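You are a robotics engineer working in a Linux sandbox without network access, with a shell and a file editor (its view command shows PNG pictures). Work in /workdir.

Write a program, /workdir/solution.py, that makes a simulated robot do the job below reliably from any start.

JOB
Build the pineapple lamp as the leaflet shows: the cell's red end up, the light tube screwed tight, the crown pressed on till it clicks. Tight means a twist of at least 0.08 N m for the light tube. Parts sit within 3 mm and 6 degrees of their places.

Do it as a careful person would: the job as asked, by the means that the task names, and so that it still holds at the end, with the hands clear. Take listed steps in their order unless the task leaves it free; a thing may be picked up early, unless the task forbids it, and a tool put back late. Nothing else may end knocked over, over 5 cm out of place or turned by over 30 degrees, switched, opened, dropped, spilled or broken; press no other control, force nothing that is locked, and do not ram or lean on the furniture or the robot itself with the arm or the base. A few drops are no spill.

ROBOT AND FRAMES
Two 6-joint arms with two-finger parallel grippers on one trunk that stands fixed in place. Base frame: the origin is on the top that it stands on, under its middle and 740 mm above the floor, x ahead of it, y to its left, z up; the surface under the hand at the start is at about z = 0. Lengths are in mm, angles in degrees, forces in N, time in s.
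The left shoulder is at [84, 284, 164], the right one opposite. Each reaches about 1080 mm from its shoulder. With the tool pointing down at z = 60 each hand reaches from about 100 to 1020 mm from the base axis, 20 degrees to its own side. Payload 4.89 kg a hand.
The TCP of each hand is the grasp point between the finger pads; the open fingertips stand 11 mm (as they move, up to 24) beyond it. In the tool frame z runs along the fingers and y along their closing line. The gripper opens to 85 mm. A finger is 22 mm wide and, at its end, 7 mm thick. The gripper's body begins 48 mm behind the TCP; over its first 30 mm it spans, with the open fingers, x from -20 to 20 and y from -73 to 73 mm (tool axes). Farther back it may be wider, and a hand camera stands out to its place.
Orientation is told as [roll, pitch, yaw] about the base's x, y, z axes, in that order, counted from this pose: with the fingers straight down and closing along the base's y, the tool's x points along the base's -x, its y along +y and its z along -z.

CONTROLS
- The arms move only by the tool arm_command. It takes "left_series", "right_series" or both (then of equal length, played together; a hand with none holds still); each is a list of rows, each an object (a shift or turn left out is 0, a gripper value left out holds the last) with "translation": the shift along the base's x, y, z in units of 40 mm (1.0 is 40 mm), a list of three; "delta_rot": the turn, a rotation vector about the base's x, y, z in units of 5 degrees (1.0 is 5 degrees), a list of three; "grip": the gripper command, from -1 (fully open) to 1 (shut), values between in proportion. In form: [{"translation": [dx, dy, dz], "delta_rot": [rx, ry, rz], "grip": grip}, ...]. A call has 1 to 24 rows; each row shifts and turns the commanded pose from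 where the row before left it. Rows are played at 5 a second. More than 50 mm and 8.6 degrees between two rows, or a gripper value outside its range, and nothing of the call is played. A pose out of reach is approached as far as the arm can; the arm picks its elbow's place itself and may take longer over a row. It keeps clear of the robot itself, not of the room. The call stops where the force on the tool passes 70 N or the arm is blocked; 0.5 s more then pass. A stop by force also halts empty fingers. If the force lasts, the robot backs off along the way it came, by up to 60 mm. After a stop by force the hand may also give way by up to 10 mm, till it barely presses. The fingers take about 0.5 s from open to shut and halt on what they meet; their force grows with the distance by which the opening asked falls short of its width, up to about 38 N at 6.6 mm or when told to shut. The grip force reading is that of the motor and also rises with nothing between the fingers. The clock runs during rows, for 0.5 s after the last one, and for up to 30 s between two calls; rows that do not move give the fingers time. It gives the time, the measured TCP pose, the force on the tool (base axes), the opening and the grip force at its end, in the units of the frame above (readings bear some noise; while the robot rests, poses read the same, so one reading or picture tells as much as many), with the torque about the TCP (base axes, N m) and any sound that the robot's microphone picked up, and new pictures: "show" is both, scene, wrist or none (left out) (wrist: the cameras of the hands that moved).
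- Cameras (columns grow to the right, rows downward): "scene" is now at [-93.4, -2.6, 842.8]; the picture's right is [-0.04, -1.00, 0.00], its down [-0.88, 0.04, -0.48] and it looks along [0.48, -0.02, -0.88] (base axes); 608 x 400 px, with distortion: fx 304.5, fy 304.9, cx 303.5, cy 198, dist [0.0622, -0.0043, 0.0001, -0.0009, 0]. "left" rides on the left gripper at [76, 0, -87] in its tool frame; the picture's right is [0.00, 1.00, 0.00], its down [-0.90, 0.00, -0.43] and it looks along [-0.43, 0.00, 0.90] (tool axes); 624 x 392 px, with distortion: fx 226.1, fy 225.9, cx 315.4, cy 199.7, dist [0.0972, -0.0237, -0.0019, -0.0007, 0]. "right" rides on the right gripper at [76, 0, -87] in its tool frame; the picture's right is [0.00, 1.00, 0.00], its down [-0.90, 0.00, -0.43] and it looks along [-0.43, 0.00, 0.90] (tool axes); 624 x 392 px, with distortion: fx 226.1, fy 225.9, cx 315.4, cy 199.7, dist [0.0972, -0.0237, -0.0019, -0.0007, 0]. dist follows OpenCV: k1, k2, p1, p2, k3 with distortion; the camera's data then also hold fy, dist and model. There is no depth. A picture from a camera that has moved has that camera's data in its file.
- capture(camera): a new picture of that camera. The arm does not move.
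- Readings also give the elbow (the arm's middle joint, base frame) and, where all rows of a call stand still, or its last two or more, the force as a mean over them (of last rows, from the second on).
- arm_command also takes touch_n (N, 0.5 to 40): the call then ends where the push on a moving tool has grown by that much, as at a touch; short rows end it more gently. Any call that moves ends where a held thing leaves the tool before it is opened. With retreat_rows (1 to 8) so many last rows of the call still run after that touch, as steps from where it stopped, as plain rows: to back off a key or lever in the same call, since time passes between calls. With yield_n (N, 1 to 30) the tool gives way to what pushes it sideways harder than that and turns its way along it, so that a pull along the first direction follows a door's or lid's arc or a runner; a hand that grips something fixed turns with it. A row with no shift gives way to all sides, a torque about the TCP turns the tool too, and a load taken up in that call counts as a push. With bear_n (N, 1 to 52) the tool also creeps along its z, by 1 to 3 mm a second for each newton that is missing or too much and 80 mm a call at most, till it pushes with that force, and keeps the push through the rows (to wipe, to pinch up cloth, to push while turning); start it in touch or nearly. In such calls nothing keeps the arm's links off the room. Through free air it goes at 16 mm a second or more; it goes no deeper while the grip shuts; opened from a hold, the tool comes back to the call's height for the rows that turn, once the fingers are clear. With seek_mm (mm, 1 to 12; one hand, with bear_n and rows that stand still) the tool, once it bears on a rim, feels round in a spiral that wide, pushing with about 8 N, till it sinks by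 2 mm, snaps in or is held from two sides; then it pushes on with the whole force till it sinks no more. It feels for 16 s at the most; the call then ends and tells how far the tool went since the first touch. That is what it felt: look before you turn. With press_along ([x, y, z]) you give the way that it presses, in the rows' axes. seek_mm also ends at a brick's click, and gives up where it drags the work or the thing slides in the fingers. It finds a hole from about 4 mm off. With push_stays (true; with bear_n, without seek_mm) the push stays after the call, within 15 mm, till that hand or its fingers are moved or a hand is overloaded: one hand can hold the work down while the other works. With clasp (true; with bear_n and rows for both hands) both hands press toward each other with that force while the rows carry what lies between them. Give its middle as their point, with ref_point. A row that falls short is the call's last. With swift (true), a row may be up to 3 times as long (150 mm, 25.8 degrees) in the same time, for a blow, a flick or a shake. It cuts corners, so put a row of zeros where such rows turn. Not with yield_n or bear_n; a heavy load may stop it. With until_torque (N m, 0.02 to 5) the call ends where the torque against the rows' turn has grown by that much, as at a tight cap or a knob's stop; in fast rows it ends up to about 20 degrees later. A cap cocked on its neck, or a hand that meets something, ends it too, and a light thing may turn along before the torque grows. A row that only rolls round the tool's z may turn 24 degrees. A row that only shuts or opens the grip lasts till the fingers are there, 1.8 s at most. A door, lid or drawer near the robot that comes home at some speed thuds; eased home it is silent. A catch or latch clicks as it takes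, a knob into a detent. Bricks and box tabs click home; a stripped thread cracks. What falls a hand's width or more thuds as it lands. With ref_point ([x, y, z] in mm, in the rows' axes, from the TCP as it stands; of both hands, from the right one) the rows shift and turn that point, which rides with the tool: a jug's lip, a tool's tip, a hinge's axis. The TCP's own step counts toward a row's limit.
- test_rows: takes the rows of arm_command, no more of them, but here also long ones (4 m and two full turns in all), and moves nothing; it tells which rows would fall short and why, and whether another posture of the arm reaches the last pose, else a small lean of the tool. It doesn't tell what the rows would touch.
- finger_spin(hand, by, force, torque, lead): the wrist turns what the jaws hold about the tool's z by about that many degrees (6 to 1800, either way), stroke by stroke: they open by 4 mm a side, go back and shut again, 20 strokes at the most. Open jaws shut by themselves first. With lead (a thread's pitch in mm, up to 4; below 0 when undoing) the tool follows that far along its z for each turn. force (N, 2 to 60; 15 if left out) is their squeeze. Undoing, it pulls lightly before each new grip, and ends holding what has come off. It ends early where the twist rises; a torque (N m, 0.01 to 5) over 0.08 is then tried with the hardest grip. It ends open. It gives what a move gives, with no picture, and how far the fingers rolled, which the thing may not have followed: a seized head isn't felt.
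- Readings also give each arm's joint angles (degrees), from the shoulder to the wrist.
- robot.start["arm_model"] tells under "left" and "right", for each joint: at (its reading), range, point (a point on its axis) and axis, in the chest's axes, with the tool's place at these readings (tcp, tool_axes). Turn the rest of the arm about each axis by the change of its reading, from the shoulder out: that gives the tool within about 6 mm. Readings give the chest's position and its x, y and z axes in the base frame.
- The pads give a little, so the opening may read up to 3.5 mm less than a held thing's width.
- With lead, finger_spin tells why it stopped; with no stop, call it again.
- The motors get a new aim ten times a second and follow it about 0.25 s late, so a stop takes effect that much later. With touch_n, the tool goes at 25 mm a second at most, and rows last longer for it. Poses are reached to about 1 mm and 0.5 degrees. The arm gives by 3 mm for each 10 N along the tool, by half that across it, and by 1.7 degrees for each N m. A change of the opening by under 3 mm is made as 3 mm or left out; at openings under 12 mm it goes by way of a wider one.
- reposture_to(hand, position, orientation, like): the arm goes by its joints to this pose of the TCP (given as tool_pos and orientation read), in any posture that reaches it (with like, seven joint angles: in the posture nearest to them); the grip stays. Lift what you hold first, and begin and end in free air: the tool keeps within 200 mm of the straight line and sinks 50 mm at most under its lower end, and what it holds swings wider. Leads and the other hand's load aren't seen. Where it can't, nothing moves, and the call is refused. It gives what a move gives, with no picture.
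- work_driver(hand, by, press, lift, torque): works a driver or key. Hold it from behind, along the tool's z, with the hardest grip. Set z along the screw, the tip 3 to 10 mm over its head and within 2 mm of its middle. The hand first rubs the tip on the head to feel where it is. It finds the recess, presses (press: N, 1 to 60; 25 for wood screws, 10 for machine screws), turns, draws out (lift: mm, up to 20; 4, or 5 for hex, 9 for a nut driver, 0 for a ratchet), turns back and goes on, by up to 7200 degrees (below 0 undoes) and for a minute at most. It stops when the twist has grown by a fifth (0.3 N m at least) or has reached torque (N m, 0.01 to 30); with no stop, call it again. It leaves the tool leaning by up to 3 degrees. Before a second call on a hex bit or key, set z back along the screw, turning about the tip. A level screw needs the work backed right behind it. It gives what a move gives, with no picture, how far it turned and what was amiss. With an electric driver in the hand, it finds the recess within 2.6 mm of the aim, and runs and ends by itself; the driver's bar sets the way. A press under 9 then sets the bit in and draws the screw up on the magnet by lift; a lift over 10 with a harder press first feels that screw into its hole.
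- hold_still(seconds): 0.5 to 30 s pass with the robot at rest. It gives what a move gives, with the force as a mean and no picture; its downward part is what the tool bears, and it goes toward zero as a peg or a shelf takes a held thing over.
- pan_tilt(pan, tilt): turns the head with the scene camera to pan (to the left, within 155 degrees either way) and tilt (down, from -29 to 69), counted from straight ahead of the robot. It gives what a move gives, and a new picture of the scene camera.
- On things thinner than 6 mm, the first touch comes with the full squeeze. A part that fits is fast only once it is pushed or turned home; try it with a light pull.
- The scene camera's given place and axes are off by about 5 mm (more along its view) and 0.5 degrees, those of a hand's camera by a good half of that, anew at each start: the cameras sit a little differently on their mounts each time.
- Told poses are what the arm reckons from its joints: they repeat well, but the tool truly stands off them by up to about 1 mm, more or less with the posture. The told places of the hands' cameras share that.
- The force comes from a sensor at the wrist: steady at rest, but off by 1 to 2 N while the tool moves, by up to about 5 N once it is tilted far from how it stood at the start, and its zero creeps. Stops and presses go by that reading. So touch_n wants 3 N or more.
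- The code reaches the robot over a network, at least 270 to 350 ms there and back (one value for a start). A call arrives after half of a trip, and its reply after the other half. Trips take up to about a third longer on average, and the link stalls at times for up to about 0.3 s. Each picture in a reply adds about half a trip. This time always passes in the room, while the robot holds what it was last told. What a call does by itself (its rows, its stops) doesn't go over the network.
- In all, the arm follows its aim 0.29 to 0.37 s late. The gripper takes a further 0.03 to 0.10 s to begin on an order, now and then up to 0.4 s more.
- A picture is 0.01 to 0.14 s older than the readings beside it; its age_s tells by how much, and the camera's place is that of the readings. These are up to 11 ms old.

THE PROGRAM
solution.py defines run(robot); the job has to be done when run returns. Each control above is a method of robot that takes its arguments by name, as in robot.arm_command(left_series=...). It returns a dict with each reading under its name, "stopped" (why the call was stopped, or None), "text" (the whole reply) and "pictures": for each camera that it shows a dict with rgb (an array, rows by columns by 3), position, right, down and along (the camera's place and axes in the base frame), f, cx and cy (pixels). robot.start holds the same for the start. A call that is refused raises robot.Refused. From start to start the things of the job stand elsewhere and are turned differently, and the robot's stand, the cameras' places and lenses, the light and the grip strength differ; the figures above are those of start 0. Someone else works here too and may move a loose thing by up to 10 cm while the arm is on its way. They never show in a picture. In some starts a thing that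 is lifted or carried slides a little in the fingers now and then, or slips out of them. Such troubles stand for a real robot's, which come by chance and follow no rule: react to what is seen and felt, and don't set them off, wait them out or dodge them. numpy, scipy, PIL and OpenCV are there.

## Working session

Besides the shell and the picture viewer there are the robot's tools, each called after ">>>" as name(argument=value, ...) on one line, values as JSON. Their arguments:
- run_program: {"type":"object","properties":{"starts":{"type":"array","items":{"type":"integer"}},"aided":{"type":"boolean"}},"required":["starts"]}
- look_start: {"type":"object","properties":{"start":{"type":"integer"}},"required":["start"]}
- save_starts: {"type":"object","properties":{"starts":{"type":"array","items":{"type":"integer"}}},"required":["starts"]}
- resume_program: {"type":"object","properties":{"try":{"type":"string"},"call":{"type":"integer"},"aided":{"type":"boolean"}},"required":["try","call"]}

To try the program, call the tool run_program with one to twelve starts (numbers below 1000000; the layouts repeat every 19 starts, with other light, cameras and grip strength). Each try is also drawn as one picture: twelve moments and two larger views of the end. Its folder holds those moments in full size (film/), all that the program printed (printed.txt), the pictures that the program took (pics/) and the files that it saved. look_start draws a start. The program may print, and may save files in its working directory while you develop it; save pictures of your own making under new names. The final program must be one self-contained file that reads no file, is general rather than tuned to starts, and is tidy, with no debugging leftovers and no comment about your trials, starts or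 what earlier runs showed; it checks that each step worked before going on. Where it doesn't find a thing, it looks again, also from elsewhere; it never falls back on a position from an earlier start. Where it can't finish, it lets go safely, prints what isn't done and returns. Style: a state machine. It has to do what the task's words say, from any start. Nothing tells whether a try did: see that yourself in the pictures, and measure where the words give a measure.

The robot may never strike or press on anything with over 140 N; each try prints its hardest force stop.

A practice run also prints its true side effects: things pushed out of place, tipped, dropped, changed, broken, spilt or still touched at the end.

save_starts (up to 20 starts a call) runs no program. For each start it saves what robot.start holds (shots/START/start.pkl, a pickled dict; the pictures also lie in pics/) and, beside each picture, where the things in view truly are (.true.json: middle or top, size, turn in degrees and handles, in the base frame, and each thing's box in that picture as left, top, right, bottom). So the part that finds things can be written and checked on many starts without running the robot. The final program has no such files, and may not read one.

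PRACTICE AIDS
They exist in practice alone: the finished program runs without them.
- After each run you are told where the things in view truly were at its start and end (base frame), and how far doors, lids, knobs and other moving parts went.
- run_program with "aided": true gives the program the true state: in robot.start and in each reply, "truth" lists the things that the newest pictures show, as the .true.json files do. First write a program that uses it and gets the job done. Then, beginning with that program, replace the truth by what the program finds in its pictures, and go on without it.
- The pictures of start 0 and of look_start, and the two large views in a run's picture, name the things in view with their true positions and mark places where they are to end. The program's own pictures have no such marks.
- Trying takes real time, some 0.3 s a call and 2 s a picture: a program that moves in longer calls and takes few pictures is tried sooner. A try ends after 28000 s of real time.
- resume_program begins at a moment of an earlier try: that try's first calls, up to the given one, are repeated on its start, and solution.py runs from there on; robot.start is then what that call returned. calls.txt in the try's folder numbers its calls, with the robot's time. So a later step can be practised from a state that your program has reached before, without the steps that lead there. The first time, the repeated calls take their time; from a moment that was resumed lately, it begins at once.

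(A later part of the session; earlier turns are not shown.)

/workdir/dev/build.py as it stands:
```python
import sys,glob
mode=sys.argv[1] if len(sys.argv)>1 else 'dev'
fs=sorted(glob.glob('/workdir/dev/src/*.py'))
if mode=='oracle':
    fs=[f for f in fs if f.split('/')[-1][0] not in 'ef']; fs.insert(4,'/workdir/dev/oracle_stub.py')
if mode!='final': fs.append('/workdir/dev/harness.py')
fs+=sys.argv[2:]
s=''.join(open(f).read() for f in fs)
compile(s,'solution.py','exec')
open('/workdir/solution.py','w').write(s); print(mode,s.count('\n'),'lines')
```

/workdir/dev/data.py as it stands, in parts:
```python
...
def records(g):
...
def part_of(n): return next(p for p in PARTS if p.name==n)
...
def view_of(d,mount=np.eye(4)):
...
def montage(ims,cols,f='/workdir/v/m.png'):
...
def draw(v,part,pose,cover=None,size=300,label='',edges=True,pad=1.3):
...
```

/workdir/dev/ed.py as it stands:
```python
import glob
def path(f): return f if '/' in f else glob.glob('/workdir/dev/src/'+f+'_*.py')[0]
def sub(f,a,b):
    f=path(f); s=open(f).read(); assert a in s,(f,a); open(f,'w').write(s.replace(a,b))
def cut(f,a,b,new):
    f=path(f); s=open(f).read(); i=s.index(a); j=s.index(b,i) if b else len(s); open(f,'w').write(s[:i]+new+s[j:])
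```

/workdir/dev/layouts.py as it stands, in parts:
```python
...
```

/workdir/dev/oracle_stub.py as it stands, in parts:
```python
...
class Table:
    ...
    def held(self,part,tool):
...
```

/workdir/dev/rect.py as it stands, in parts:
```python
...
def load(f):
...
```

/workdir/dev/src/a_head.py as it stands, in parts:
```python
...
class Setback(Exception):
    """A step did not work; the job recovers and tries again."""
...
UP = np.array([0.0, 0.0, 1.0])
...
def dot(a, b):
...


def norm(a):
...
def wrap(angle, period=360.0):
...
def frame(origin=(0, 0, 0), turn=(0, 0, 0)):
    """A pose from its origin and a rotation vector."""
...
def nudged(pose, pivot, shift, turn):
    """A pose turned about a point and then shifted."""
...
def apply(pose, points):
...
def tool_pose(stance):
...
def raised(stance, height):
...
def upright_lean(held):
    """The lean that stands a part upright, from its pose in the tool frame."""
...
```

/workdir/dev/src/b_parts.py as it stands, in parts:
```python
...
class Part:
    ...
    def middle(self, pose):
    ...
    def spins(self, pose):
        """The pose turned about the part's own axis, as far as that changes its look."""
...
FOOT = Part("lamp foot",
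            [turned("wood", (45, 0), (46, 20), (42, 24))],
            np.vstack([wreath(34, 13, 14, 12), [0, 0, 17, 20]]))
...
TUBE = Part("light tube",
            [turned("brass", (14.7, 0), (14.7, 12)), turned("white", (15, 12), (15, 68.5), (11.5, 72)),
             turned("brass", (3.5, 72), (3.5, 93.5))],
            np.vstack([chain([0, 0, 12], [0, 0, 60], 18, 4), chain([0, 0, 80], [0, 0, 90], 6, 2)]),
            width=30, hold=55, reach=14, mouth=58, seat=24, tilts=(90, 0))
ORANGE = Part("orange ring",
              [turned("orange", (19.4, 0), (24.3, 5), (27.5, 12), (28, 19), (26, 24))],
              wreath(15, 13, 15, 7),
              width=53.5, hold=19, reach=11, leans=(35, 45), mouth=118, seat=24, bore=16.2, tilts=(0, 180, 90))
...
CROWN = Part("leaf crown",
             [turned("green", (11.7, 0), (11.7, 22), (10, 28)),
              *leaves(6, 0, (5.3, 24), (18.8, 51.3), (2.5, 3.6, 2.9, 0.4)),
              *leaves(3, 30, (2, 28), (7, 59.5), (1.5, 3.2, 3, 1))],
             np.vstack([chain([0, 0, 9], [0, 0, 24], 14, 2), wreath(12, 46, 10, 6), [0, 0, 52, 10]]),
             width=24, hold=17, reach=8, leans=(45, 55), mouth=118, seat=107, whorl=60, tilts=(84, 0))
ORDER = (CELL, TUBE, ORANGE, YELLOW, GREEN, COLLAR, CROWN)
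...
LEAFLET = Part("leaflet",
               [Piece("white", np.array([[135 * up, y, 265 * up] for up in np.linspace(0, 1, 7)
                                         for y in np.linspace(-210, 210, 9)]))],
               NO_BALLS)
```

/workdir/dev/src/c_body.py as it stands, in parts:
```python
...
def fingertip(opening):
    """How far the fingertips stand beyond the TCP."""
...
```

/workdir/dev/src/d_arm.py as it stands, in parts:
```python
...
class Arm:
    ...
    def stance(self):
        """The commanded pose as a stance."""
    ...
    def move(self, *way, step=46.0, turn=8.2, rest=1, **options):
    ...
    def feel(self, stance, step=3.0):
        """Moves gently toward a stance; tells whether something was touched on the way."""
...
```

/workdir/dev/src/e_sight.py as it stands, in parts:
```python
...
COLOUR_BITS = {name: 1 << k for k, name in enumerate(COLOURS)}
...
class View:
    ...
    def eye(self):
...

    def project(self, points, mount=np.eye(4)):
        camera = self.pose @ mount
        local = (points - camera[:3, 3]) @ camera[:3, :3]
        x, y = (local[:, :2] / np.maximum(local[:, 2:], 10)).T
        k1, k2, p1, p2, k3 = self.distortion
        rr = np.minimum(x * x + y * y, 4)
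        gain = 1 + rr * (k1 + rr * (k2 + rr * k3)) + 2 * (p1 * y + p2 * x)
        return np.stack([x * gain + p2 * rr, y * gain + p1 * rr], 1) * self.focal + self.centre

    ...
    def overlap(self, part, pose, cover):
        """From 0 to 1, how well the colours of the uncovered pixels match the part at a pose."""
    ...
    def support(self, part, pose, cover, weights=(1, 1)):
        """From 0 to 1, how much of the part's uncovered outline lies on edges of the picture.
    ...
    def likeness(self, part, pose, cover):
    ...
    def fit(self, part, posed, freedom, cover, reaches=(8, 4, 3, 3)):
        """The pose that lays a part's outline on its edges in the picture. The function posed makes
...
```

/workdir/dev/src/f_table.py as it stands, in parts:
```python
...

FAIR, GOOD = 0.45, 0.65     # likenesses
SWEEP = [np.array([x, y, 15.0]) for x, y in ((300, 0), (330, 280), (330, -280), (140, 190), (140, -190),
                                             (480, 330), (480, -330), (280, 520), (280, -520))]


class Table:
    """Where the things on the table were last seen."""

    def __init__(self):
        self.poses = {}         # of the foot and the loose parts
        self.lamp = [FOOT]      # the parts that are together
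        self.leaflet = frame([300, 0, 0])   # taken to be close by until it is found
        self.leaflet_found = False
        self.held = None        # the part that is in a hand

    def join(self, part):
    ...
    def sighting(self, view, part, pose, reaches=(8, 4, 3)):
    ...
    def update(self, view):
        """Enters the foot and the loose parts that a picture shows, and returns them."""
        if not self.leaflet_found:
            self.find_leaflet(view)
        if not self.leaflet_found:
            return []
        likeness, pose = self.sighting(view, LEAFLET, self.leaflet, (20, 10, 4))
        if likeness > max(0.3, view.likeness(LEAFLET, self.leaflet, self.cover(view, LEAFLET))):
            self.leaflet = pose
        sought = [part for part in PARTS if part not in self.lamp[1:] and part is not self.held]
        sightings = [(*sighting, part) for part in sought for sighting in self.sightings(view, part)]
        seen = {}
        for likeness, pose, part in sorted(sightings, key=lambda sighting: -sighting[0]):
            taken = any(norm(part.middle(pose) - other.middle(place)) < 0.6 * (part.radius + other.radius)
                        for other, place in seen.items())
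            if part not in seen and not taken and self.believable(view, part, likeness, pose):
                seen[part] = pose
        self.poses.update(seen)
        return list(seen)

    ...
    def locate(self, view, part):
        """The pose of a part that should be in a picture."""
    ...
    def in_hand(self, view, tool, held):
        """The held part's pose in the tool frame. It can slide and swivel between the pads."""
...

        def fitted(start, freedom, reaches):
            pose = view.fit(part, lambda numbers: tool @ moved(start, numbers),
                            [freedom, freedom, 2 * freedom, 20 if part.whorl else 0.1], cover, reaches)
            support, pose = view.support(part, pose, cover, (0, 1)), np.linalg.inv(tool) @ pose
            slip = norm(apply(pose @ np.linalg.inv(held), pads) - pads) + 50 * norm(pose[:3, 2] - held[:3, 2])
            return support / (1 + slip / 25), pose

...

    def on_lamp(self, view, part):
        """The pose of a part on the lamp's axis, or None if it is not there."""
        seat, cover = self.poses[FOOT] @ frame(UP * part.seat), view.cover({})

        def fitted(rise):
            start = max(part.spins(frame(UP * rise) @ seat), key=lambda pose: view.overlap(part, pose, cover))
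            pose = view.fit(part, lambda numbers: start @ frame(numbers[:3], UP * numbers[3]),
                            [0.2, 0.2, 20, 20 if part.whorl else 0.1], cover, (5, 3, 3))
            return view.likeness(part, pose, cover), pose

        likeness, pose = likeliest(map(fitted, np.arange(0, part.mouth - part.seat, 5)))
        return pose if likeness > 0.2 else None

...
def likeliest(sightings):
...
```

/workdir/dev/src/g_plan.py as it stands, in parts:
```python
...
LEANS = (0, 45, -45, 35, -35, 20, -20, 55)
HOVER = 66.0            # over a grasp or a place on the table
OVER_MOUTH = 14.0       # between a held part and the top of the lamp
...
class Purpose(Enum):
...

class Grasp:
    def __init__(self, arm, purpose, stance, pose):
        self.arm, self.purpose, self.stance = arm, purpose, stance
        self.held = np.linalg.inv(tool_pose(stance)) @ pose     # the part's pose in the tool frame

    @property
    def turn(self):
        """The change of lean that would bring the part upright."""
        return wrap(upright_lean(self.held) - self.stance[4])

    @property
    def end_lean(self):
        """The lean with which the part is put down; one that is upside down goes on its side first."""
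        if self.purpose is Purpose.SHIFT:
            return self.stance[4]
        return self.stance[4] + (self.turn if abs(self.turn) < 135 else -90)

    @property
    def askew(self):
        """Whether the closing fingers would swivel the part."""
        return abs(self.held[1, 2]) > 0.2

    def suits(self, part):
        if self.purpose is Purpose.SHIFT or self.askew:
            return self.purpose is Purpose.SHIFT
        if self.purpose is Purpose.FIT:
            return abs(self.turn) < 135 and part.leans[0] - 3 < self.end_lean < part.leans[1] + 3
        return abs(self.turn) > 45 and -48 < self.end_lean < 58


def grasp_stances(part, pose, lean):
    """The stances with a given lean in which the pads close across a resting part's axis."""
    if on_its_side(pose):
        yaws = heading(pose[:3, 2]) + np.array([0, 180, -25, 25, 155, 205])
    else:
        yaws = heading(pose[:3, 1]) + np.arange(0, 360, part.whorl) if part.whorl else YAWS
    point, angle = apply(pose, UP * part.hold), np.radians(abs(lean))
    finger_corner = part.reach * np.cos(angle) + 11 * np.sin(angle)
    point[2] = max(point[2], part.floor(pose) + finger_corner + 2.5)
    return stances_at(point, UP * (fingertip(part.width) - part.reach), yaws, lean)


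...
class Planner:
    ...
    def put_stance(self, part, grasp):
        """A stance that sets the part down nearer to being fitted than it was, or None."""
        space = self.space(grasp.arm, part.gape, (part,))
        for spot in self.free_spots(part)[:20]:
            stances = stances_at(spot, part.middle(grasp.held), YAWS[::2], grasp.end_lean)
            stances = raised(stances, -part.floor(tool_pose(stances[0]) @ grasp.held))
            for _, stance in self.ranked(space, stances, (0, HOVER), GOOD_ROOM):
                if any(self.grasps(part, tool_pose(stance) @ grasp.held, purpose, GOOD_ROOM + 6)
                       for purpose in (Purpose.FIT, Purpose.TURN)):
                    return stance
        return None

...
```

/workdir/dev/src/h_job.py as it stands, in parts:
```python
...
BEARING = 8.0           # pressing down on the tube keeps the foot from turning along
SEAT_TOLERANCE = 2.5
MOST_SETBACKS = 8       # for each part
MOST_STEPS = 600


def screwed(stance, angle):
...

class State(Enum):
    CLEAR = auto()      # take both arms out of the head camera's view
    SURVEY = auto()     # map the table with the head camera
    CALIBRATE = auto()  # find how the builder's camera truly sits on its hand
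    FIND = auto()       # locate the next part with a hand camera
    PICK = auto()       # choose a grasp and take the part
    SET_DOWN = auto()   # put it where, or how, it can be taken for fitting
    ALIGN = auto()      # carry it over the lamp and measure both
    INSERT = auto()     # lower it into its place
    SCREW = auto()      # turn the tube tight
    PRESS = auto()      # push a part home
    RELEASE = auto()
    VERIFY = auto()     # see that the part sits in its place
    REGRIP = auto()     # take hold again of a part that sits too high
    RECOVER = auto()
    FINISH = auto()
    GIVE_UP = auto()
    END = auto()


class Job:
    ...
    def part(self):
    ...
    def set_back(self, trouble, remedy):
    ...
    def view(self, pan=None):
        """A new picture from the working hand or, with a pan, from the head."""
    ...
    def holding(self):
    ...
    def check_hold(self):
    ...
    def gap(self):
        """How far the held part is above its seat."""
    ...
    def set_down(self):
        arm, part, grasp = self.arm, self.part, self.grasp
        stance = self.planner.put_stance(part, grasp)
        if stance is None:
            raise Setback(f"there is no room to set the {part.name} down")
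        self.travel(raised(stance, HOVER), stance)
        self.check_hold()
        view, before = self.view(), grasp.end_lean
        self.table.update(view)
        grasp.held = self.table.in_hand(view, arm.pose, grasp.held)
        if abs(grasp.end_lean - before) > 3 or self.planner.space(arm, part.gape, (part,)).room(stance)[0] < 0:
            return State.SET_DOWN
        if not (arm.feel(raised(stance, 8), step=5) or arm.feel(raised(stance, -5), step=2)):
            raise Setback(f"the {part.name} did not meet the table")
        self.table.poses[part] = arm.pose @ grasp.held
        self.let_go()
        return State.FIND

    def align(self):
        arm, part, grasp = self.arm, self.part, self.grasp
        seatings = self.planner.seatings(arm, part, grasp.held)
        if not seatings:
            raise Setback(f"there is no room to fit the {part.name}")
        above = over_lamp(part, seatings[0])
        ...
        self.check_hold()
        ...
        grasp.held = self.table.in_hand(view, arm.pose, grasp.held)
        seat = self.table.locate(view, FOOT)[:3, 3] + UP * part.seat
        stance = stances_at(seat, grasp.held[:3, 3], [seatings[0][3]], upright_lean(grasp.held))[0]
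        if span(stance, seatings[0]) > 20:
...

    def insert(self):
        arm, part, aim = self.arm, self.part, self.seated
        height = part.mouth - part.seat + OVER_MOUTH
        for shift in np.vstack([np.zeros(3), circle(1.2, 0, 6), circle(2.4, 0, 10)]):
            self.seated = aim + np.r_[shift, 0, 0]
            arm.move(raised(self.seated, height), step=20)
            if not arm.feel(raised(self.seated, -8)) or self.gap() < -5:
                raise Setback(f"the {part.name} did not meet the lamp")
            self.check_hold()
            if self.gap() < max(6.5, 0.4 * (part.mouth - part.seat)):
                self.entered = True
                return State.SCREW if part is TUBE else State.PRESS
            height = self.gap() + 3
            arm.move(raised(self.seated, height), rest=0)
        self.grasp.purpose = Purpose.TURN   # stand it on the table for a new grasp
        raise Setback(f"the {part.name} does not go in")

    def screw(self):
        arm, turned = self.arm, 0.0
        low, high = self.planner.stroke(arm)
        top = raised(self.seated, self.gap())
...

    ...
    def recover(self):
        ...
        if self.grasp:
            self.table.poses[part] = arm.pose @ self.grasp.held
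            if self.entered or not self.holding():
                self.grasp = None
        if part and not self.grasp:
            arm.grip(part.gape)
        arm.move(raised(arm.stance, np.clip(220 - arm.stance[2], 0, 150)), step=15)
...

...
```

```bash
cd /workdir && export OMP_NUM_THREADS=1 && cat > dev/t_swivel.py <<'E'
exec(open('/workdir/dev/data.py').read())
LOG[0]=open('/dev/null','w')
from multiprocessing import Pool
def cands(view,part,tool,held):
    cover=view.cover({}); pads=UP*(fingertip(part.width)-part.reach)
    def moved(start,n): return nudged(start,pads,[n[0],0,n[1]],[0,n[2],0])@frame(turn=UP*n[3])
    def fitted(start,freedom,reaches,kind):
        pose=view.fit(part,lambda n:tool@moved(start,n),[freedom,freedom,2*freedom,20 if part.whorl else .1],cover,reaches)
        s,o,sa,pose=view.support(part,pose,cover,(0,1)),view.overlap(part,pose,cover),view.support(part,pose,cover),np.linalg.inv(tool)@pose
        return dict(kind=kind,s=s,o=o,sa=sa,pose=pose,slide=norm(apply(pose@np.linalg.inv(held),pads)-pads),sw=norm(pose[:3,2]-held[:3,2]))
    h0=max(part.spins(held),key=lambda p:view.overlap(part,tool@p,cover))
    C=[fitted(h0,.2,(5,3,3),'near')]
    for slip in np.vstack([np.zeros(4),np.diag([9,9,20,0])[:3],-np.diag([9,9,20,0])[:3]]): C.append(fitted(moved(h0,slip),3,(14,8,4,3,3),'far'))
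    for sw in(-60,-40,40,60):
        st=max(part.spins(moved(held,[0,0,sw,0])),key=lambda p:view.overlap(part,tool@p,cover))
        C.append(fitted(st,3,(14,8,4,3,3),'wide'))
    return C
def one(d):
    v=view_of(d,d['mount']); tool=d['arms'][d['hand']][1]; p=part_of(d['part']); t=Table(); t.held=p
    h=t.in_hand(v,tool,d['held']); rng=np.random.default_rng(d['id']+int(d['run'][-2:])); out=[]
    pads=UP*(fingertip(p.width)-p.reach)
    for case in('none','small','big'):
        a=rng.uniform(0,6.3); r=rng.uniform(0,8)
        prior=d['held'] if case=='none' else nudged(h,pads,[r*np.cos(a),0,r*np.sin(a)],[0,rng.uniform(-15,15) if case=='small' else rng.choice([-1,1])*rng.uniform(20,60),0])
        out.append((p.name,d['tag'],case,d['run'][-3:],d['id'],h,cands(v,p,tool,prior)))
    return out
if __name__=='__main__':
    D=[d for d in records(sys.argv[1]) if d['held'] is not None and d['hand'] and d['tag'] in('ALIGN','SET_DOWN')]
    with Pool(2) as P: R=sum(P.map(one,D),[])
    pickle.dump(R,open('/tmp/sw.pkl','wb'))
E
time python dev/t_swivel.py '018*,019*'; cat > /tmp/t3.py <<'E'
import pickle,numpy as np
from collections import defaultdict
R=pickle.load(open('/tmp/sw.pkl','rb'))
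def lean(h): return np.degrees(np.arctan2(h[0,2],-h[2,2]))
def ev(name,score,margin,kinds=('far','wide')):
    S=defaultdict(list); odd=[]
    for p,tag,case,run,i,h,C in R:
        near=C[0]; far=max((c for c in C if c['kind'] in kinds),key=score)
        b=far if score(far)>score(near)+margin else near
        e=(np.linalg.inv(h)@b['pose'])[:3,3]; dl=abs((lean(h)-lean(b['pose'])+180)%360-180)
        ok=np.hypot(*e[:2])<2.5 and dl<5
        if tag=='SET_DOWN': ok=dl<7
        S[p.split()[-1 if 'ring' not in p else 0][:4]+tag[0],case].append(ok)
        if case=='none' and not ok: odd.append(f'{run}/{i}:{dl:.0f}')
    print(name,' '.join(k+':'+'/'.join('%d'%(100*np.mean(S[k,c])) for c in('small','big')) for k in sorted({k for k,_ in S})),odd)
ev('old',lambda c:c['s']/(1+(c['slide']+50*c['sw'])/25),.08,('far',))
for k in(10,20,30):
  for m in(.05,.08):
    ev(f's {k} {m}',lambda c:c['s']/(1+(c['slide']+k*c['sw'])/25),m)
    ev(f'so {k} {m}',lambda c:np.sqrt(c['s']*c['o']/(1+(c['slide']+k*c['sw'])/25)),m/2)
    ev(f'sq {k} {m}',lambda c:np.sqrt(c['s']*c['o']/(1+(c['slide']+k*np.sqrt(c['sw']))/25)),m/2)
E
python /tmp/t3.py
```

```text
old cellA:100/81 cellS:100/0 collA:100/75 crowA:82/58 crowS:77/11 greeA:100/50 oranA:100/23 tubeA:100/56 tubeS:100/56 yellA:93/68 []
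s 10 0.05 cellA:100/100 cellS:75/50 collA:100/100 crowA:100/100 crowS:66/55 greeA:100/100 oranA:94/94 tubeA:100/93 tubeS:95/86 yellA:100/93 ['104/42:40', '105/9:17', '105/42:13', '114/20:6']
so 10 0.05 cellA:100/100 cellS:100/50 collA:100/100 crowA:100/100 crowS:66/55 greeA:100/100 oranA:94/94 tubeA:100/93 tubeS:91/91 yellA:100/87 ['104/42:40', '105/42:13', '114/20:6']
sq 10 0.05 cellA:100/100 cellS:100/50 collA:100/100 crowA:100/100 crowS:77/44 greeA:100/100 oranA:94/94 tubeA:100/93 tubeS:91/95 yellA:100/93 ['104/42:40', '105/42:13', '114/20:6']
s 10 0.08 cellA:100/100 cellS:75/50 collA:100/100 crowA:100/100 crowS:66/55 greeA:100/100 oranA:94/94 tubeA:100/93 tubeS:95/86 yellA:100/87 ['104/42:40', '105/42:13', '114/20:6']
so 10 0.08 cellA:100/100 cellS:100/50 collA:100/100 crowA:100/100 crowS:66/55 greeA:100/100 oranA:94/94 tubeA:100/93 tubeS:91/91 yellA:100/87 ['104/42:40', '105/42:13', '114/20:6']
sq 10 0.08 cellA:100/100 cellS:100/50 collA:100/100 crowA:100/100 crowS:77/44 greeA:100/100 oranA:94/94 tubeA:100/93 tubeS:91/95 yellA:100/93 ['104/42:40', '105/42:13']
s 20 0.05 cellA:100/100 cellS:75/50 collA:100/100 crowA:100/100 crowS:77/22 greeA:100/93 oranA:94/94 tubeA:100/93 tubeS:100/86 yellA:100/81 ['104/42:40', '114/20:6']
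so 20 0.05 cellA:100/100 cellS:100/50 collA:100/100 crowA:100/100 crowS:77/33 greeA:100/93 oranA:94/94 tubeA:100/93 tubeS:91/91 yellA:100/81 ['104/42:40', '105/42:13', '114/20:6']
sq 20 0.05 cellA:100/100 cellS:100/50 collA:100/100 crowA:100/100 crowS:77/33 greeA:100/100 oranA:100/94 tubeA:100/93 tubeS:91/91 yellA:100/87 ['104/42:40', '105/42:13']
s 20 0.08 cellA:100/100 cellS:75/50 collA:100/100 crowA:100/100 crowS:77/22 greeA:100/93 oranA:94/88 tubeA:100/93 tubeS:100/86 yellA:100/81 ['104/42:40']
so 20 0.08 cellA:100/100 cellS:100/50 collA:100/100 crowA:100/100 crowS:77/33 greeA:100/93 oranA:94/94 tubeA:100/93 tubeS:91/91 yellA:100/81 ['104/42:40', '105/42:13', '114/20:6']
sq 20 0.08 cellA:100/100 cellS:100/50 collA:100/100 crowA:100/100 crowS:77/33 greeA:100/100 oranA:100/88 tubeA:100/93 tubeS:91/91 yellA:100/87 ['104/42:40', '105/42:13']
s 30 0.05 cellA:100/100 cellS:100/25 collA:100/100 crowA:100/94 crowS:77/22 greeA:100/75 oranA:100/82 tubeA:100/87 tubeS:100/82 yellA:100/75 ['104/42:40', '114/20:6']
so 30 0.05 cellA:100/100 cellS:100/50 collA:100/100 crowA:100/94 crowS:77/22 greeA:100/87 oranA:94/88 tubeA:100/87 tubeS:100/86 yellA:100/75 ['104/42:40', '114/20:6']
sq 30 0.05 cellA:100/100 cellS:100/50 collA:100/100 crowA:100/100 crowS:77/33 greeA:100/100 oranA:100/88 tubeA:100/93 tubeS:91/91 yellA:100/81 ['104/42:40']
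s 30 0.08 cellA:100/100 cellS:100/25 collA:100/100 crowA:100/94 crowS:77/22 greeA:100/75 oranA:100/82 tubeA:100/87 tubeS:100/82 yellA:100/68 ['104/42:40']
so 30 0.08 cellA:100/100 cellS:100/50 collA:100/100 crowA:100/94 crowS:77/22 greeA:100/87 oranA:94/82 tubeA:100/87 tubeS:100/86 yellA:100/75 ['104/42:40']
sq 30 0.08 cellA:100/100 cellS:100/50 collA:100/100 crowA:100/100 crowS:77/33 greeA:100/100 oranA:100/88 tubeA:100/93 tubeS:91/91 yellA:100/81 ['104/42:40']
real	3m18.225s
user	6m27.022s
sys	0m0.615s
```

```bash
cd /workdir && export OMP_NUM_THREADS=1 && cat > dev/t_onlamp.py <<'E'
exec(open('/workdir/dev/data.py').read())
LOG[0]=open('/dev/null','w')
from collections import defaultdict
from multiprocessing import Pool
def raw(t,view,part):
    seat,cover=t.poses[FOOT]@frame(UP*part.seat),view.cover({})
    def fitted(rise):
        start=max(part.spins(frame(UP*rise)@seat),key=lambda pose:view.overlap(part,pose,cover))
        pose=view.fit(part,lambda n:start@frame(n[:3],UP*n[3]),[.2,.2,20,20 if part.whorl else .1],cover,(5,3,3))
        return view.likeness(part,pose,cover),pose
    l,p=likeliest(map(fitted,np.arange(0,part.mouth-part.seat,5)))
    return l,view.overlap(part,p,cover),p[2,3]-part.seat
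def one(d):
    v=view_of(d,d['mount']); t=Table(); t.poses={part_of(k):p for k,p in d['poses'].items()}; t.leaflet=d['leaflet']; t.leaflet_found=True; t.lamp=[part_of(n) for n in d['lamp']]
    p=part_of(d['part']); lf=t.sighting(v,FOOT,t.poses[FOOT])[0]; t.locate(v,FOOT); out=[(p.name,'+',raw(t,v,p)),('foot '+p.name,'+',(lf,0,0))]
    if p is not CROWN: q=ORDER[ORDER.index(p)+1]; out.append((q.name,'-',raw(t,v,q)))
    return out
if __name__=='__main__':
    with Pool(2) as P: R=sum(P.map(one,[d for d in records(sys.argv[1]) if d['tag']=='VERIFY']),[])
    S=defaultdict(list)
    for n,s,r in R: S[n,s].append(r)
    for k,r in sorted(S.items()):
        r.sort(reverse=k[1]=='-'); print(k,' | '.join('%.2f %.2f %.1f'%x for x in r[:4]),'   z range %.1f %.1f'%(min(x[2] for x in r),max(x[2] for x in r)))
E
python dev/t_onlamp.py '018*,019*'
```

```text
('cell', '+') 0.43 0.37 -1.3 | 0.45 0.41 -0.9 | 0.45 0.44 -0.9 | 0.47 0.42 -0.9    z range -1.4 -0.3
('foot cell', '+') 0.69 0.00 0.0 | 0.70 0.00 0.0 | 0.85 0.00 0.0 | 0.85 0.00 0.0    z range 0.0 0.0
('foot green ring', '+') 0.94 0.00 0.0 | 0.94 0.00 0.0 | 0.94 0.00 0.0 | 0.94 0.00 0.0    z range 0.0 0.0
('foot leaf collar', '+') 0.94 0.00 0.0 | 0.94 0.00 0.0 | 0.95 0.00 0.0 | 0.95 0.00 0.0    z range 0.0 0.0
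('foot leaf crown', '+') 0.92 0.00 0.0 | 0.93 0.00 0.0 | 0.94 0.00 0.0 | 0.94 0.00 0.0    z range 0.0 0.0
('foot light tube', '+') 0.69 0.00 0.0 | 0.86 0.00 0.0 | 0.87 0.00 0.0 | 0.87 0.00 0.0    z range 0.0 0.0
('foot orange ring', '+') 0.80 0.00 0.0 | 0.80 0.00 0.0 | 0.82 0.00 0.0 | 0.82 0.00 0.0    z range 0.0 0.0
('foot yellow ring', '+') 0.89 0.00 0.0 | 0.90 0.00 0.0 | 0.90 0.00 0.0 | 0.90 0.00 0.0    z range 0.0 0.0
('green ring', '+') 0.71 0.74 -0.2 | 0.72 0.74 -0.6 | 0.72 0.74 -0.3 | 0.72 0.73 -0.2    z range -0.8 0.2
('green ring', '-') 0.07 0.03 0.7 | 0.06 0.06 42.2 | 0.05 0.02 -0.4 | 0.04 0.09 15.0    z range -0.4 42.2
('leaf collar', '+') 0.79 0.80 -1.0 | 0.80 0.79 -0.3 | 0.81 0.83 -0.6 | 0.82 0.82 -1.1    z range -1.5 -0.3
('leaf collar', '-') 0.15 0.19 8.6 | 0.12 0.17 21.3 | 0.12 0.20 20.0 | 0.06 0.10 5.6    z range -0.0 21.3
('leaf crown', '+') 0.49 0.54 0.3 | 0.49 0.59 0.5 | 0.50 0.58 1.2 | 0.50 0.58 0.1    z range -0.2 1.3
('leaf crown', '-') 0.28 0.48 -24.8 | 0.27 0.47 -22.6 | 0.26 0.46 -22.6 | 0.23 0.36 -1.3    z range -24.8 15.1
('light tube', '+') 0.47 0.48 -0.4 | 0.56 0.64 -0.3 | 0.60 0.71 -0.5 | 0.63 0.63 -0.3    z range -1.0 -0.1
('light tube', '-') 0.14 0.14 0.0 | 0.10 0.14 1.1 | 0.10 0.09 1.1 | 0.10 0.09 -1.7    z range -1.7 32.5
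('orange ring', '+') 0.28 0.39 -0.7 | 0.29 0.38 -1.3 | 0.29 0.37 -0.7 | 0.29 0.38 -1.2    z range -1.5 -0.2
('orange ring', '-') 0.29 0.37 -11.9 | 0.28 0.32 -8.2 | 0.27 0.34 -8.2 | 0.27 0.34 -9.2    z range -11.9 8.9
('yellow ring', '+') 0.59 0.66 -0.0 | 0.59 0.69 -0.4 | 0.62 0.67 -0.6 | 0.62 0.70 -0.7    z range -1.3 -0.0
('yellow ring', '-') 0.07 0.11 65.9 | 0.06 0.06 62.4 | 0.06 0.06 41.9 | 0.05 0.04 19.3    z range 19.3 65.9
```

```bash
cd /workdir && export OMP_NUM_THREADS=1 && cat > /tmp/t4.py <<'E'
exec(open('/workdir/dev/data.py').read())
LOG[0]=open('/dev/null','w')
ims=[]
for d in records('018_start100,019_start10[3679],019_start110'):
    if d['tag']!='VERIFY' or d['part'] not in('light tube','orange ring'): continue
    v=view_of(d,d['mount']); t=Table(); t.poses={part_of(k):p for k,p in d['poses'].items()}; t.leaflet=d['leaflet']; t.leaflet_found=True; t.lamp=[part_of(n) for n in d['lamp']]
    pose=t.locate(v,FOOT)@frame(UP*24); c=v.cover({})
    ims.append(draw(v,ORANGE,pose,size=200,pad=1.8,label='%.2f %.2f'%(v.overlap(ORANGE,pose,c),v.support(ORANGE,pose,c)),edges=False))
    v.rgb=np.dstack([(v.colours&COLOUR_BITS[k]>0)*2.6 for k in('orange','yellow','wood')]).astype(np.float32)
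    ims.append(draw(v,ORANGE,pose,size=200,pad=1.8,edges=False))
montage(ims,8)
E
python /tmp/t4.py
```

```text
(no output)
```

View /workdir/v/m.png

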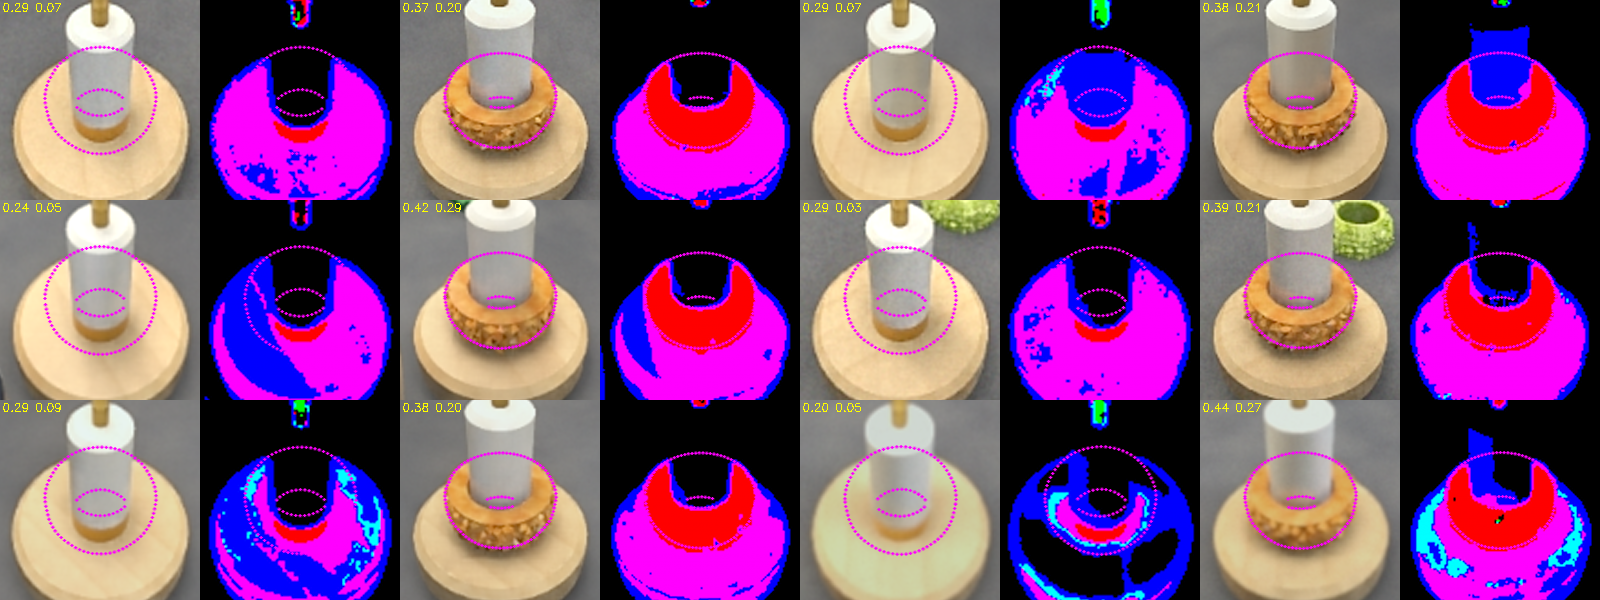

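```bash
cd /workdir/dev && export OMP_NUM_THREADS=1 && cat > /tmp/e2.py <<'E'
import sys; sys.path.insert(0,'/workdir/dev')
from ed import *
sub('e','''    def project(self, points, mount=np.eye(4)):''','''    def tell_apart(self, colour, other):
        """Leaves to a colour only those pixels that cannot be of the other."""
        self.colours[self.colours & COLOUR_BITS[other] > 0] &= ~COLOUR_BITS[colour]
        self.strengths[colour] *= 1 - self.strengths[other]

    def project(self, points, mount=np.eye(4)):''')
cut('f','''        def fitted(start, freedom, reaches):''','''    def on_lamp(''','''        def fitted(slip, freedom, reaches):
            start = max(part.spins(moved(held, [*slip, 0])), key=lambda spun: view.overlap(part, tool @ spun, cover))
            seen = view.fit(part, lambda numbers: tool @ moved(start, numbers),
                            [freedom, freedom, 2 * freedom, 20 if part.whorl else 0.1], cover, reaches)
            pose = np.linalg.inv(tool) @ seen
            slide, swivel = norm(apply(pose @ np.linalg.inv(held), pads) - pads), norm(pose[:3, 2] - held[:3, 2])
            doubt = 1 + slide / 25 + 0.8 * np.sqrt(swivel)
            return np.sqrt(view.overlap(part, seen, cover) * view.support(part, seen, cover, (0, 1)) / doubt), pose

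        near = fitted((0, 0, 0), 0.2, (5, 3, 3))
        far = likeliest(fitted(slip, 3, (14, 8, 4, 3, 3)) for slip in SLIPS)
        return far[1] if far[0] > near[0] + 0.04 else near[1]

''')
sub('f','''

class Table:''','''
SLIPS = [(9, 0, 0), (-9, 0, 0), (0, 9, 0), (0, -9, 0), *((0, 0, swivel) for swivel in range(-60, 61, 20))]


class Table:''')
sub('f','''(280, -520))]

SLIPS''','''(280, -520))]
SLIPS''')
sub('f','''        seat, cover = self.poses[FOOT] @ frame(UP * part.seat), view.cover({})
''','''        seat, cover = self.poses[FOOT] @ frame(UP * part.seat), view.cover({})
        view.tell_apart("orange", "wood")
''')
sub('f','''            return view.likeness(part, pose, cover), pose

        likeness, pose = likeliest(map(fitted, np.arange(0, part.mouth - part.seat, 5)))
        return pose if likeness > 0.2 else None''','''            return view.likeness(part, pose, cover) * (pose[2, 3] > part.seat - 4), pose

        likeness, pose = likeliest(map(fitted, np.arange(0, part.mouth - part.seat, 5)))
        return pose if likeness > FAINT else None''')
sub('f','FAIR, GOOD = 0.45, 0.65     # likenesses','FAINT, FAIR, GOOD = 0.3, 0.45, 0.65     # likenesses')
sub('f','max(0.3, view.likeness(LEAFLET','max(FAINT, view.likeness(LEAFLET')

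cut('g','''class Grasp:''','''def grasp_stances''','''class Grasp:
    def __init__(self, arm, purpose, stance, pose):
        self.arm, self.purpose, self.stance = arm, purpose, stance
        self.held = np.linalg.inv(tool_pose(stance)) @ pose         # the part's pose in the tool frame
        self.tilt = wrap(upright_lean(self.held) - stance[4])       # of the part as it is taken
        self.end_tilt = self.tilt                                   # and as it is put down
        if purpose is not Purpose.SHIFT:                            # upside down, it goes on its side first
            self.end_tilt = 0 if abs(self.tilt) < 135 else -90

    @property
    def end_lean(self):
        return wrap(upright_lean(self.held) - self.end_tilt)

    @property
    def askew(self):
        """Whether the closing fingers would swivel the part."""
        return abs(self.held[1, 2]) > 0.2

    def suits(self, part, slack=3):
        if self.purpose is Purpose.SHIFT or self.askew:
            return self.purpose is Purpose.SHIFT
        if self.purpose is Purpose.FIT:
            return self.end_tilt == 0 and part.leans[0] - slack < self.end_lean < part.leans[1] + slack
        return abs(self.tilt) > 45 and PUT_LEANS[0] < self.end_lean < PUT_LEANS[1]


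''')
sub('g','''HOVER = 66.0 ''','''PUT_LEANS = (-48, 58)   # least and most with which the hand can set a part on the table
HOVER = 66.0 ''')
sub('g','YAWS[::2], grasp.end_lean)','YAWS[::2], np.clip(grasp.end_lean, *PUT_LEANS))')

sub('h','''class State(Enum):''','''def likeliest_hole(misses):
    """Where to try next, from rows of x, y and height at which a part has come down beside its hole.
    On the hole's chamfer it stops as much higher as it is off the middle."""
    distances = cdist(SHIFTS, misses[:, :2])
    misfit = len(misses) * np.var(np.minimum(distances, CHAMFER) - misses[:, 2], axis=1)
    tried = np.exp(-(distances / 0.6) ** 2).sum(1)
    return SHIFTS[np.argmin(8 * misfit + 4 * tried + 0.5 * dot(SHIFTS, SHIFTS))]


class State(Enum):''')
sub('h','''SEAT_TOLERANCE = 2.5
''','''SEAT_TOLERANCE = 2.5
CHAMFER = 2.8           # width of the funnel round each hole
SHIFTS = np.mgrid[-25:26, -25:26].reshape(2, -1).T * 0.2     # at which a hole is sought
MOST_PECKS = 14
''')
sub('h','MOST_SETBACKS = 8 ','MOST_SETBACKS = 12')
cut('h','''    def insert(self):''','''    def screw(self):''','''    def insert(self):
        arm, part, aim = self.arm, self.part, self.seated
        height, misses, plays = part.mouth - part.seat + OVER_MOUTH, [], []
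        for _ in range(MOST_PECKS):
            arm.move(raised(self.seated, height), step=20)
            if not arm.feel(raised(self.seated, -8)) or self.gap() < -5:
                raise Setback(f"the {part.name} did not meet the lamp")
            self.check_hold()
            if self.gap() < max(6.5, 0.4 * (part.mouth - part.seat)):
                self.entered = True
                return State.SCREW if part is TUBE else State.PRESS
            misses.append(arm.pose[:3, 3] - aim[:3])
            plays.append(arm.pose[:2, 3] - self.seated[:2])
            height = self.gap() + 4
            arm.move(raised(self.seated, height), rest=0)
            self.seated = aim + np.r_[likeliest_hole(np.array(misses)) - np.mean(plays, 0), 0, 0, 0]
        self.grasp.purpose = Purpose.TURN   # stand it on the table for a new grasp
        raise Setback(f"the {part.name} does not go in")

''')
sub('h','''        seat = self.table.locate(view, FOOT)[:3, 3] + UP * part.seat
''','''        if not grasp.suits(part, slack=8):
            grasp.purpose = Purpose.TURN
            return self.set_back(f"the {part.name} has swivelled in the fingers", State.SET_DOWN)
        seat = self.table.locate(view, FOOT)[:3, 3] + UP * part.seat
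''')
sub('h','arm.feel(raised(stance, -5), step=2)','arm.feel(raised(stance, -30), step=2)')
sub('h','''            self.table.poses[part] = arm.pose @ self.grasp.held
            if self.entered or not self.holding():
                self.grasp = None
''','''            self.table.poses[part] = arm.pose @ self.grasp.held
            if self.entered or not self.holding():
                self.grasp = None
                self.entered = norm(arm.pose[:2, 3] - self.table.poses[FOOT][:2, 3]) < FOOT.radius
''')
sub('./t_onlamp.py','    def fitted(rise):','    view.tell_apart("orange","wood")\n    def fitted(rise):')
sub('./t_onlamp.py','return view.likeness(part,pose,cover),pose','return view.likeness(part,pose,cover)*(pose[2,3]>part.seat-4),pose')
E
python /tmp/e2.py && python build.py dev && python t_onlamp.py '018*,019*' | grep -v foot
```

```text
dev 1685 lines
('cell', '+') 0.43 0.37 -1.3 | 0.45 0.41 -0.9 | 0.45 0.44 -0.9 | 0.47 0.42 -0.9    z range -1.4 -0.3
('green ring', '+') 0.71 0.74 -0.2 | 0.72 0.74 -0.6 | 0.72 0.74 -0.3 | 0.72 0.73 -0.2    z range -0.8 0.2
('green ring', '-') 0.07 0.03 0.7 | 0.06 0.06 42.2 | 0.05 0.02 -0.4 | 0.04 0.09 15.0    z range -0.4 42.2
('leaf collar', '+') 0.79 0.80 -1.0 | 0.80 0.79 -0.3 | 0.81 0.83 -0.6 | 0.82 0.82 -1.1    z range -1.5 -0.3
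('leaf collar', '-') 0.15 0.19 8.6 | 0.12 0.17 21.3 | 0.12 0.20 20.0 | 0.06 0.10 5.6    z range -0.0 21.3
('leaf crown', '+') 0.49 0.54 0.3 | 0.49 0.59 0.5 | 0.50 0.58 1.2 | 0.50 0.58 0.1    z range -0.2 1.3
('leaf crown', '-') 0.23 0.36 -1.3 | 0.07 0.22 -0.5 | 0.07 0.10 15.1 | 0.07 0.13 10.0    z range -1.3 29.1
('light tube', '+') 0.47 0.48 -0.4 | 0.56 0.64 -0.3 | 0.60 0.71 -0.5 | 0.63 0.63 -0.3    z range -1.0 -0.1
('light tube', '-') 0.14 0.14 0.0 | 0.10 0.14 1.1 | 0.10 0.09 1.1 | 0.10 0.09 -1.7    z range -1.7 32.5
('orange ring', '+') 0.52 0.61 -1.4 | 0.54 0.59 -0.6 | 0.55 0.62 -1.1 | 0.56 0.61 -0.8    z range -1.8 -0.3
('orange ring', '-') 0.09 0.07 11.5 | 0.08 0.07 11.2 | 0.08 0.07 11.1 | 0.08 0.07 10.6    z range 10.4 12.5
('yellow ring', '+') 0.59 0.66 -0.0 | 0.59 0.69 -0.4 | 0.62 0.67 -0.6 | 0.62 0.70 -0.7    z range -1.3 -0.0
('yellow ring', '-') 0.07 0.11 65.9 | 0.06 0.06 62.4 | 0.06 0.06 41.9 | 0.05 0.04 19.3    z range 19.3 65.9
```

```bash
cd /workdir/dev && export OMP_NUM_THREADS=1 && python - <<'E'
import sys; sys.path.insert(0,'/workdir/dev')
from ed import *
sub('h','self.entered = norm(arm.pose','self.entered |= norm(arm.pose')
E
cat > /tmp/t5.py <<'E'
exec(open('/workdir/dev/data.py').read())
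rng=np.random.default_rng(0)
for sig,ch,gn in((.7,2.8,.2),(1.5,2.8,.2),(2.2,2.8,.2),(1.2,1.5,.3),(1.2,2.8,.4)):
    N=[]
    for _ in range(300):
        c=rng.normal(0,sig,2); p=np.zeros(2); M=[]
        for k in range(30):
            q=p+rng.normal(0,.2,2); d=norm(q-c)
            if d<.35: break
            M.append([*q,min(d,ch)+rng.normal(0,gn)]); p=likeliest_hole(np.array(M))
        N.append(k+1)
    print(sig,ch,gn,np.percentile(N,[50,90,99]),np.mean(np.array(N)>14))
E
python /tmp/t5.py; python build.py dev
```

```text
0.7 2.8 0.2 [ 5.  9. 11.] 0.0
1.5 2.8 0.2 [ 6. 10. 14.] 0.006666666666666667
2.2 2.8 0.2 [ 8.  14.1 30. ] 0.1
1.2 1.5 0.3 [10. 30. 30.] 0.4266666666666667
1.2 2.8 0.4 [ 7.   12.   18.02] 0.05
dev 1685 lines
```

```bash
cd /workdir/dev && sed -i 's/MOST_PECKS = 14/MOST_PECKS = 16/' src/h_job.py && python build.py dev
```

```text
dev 1685 lines
```

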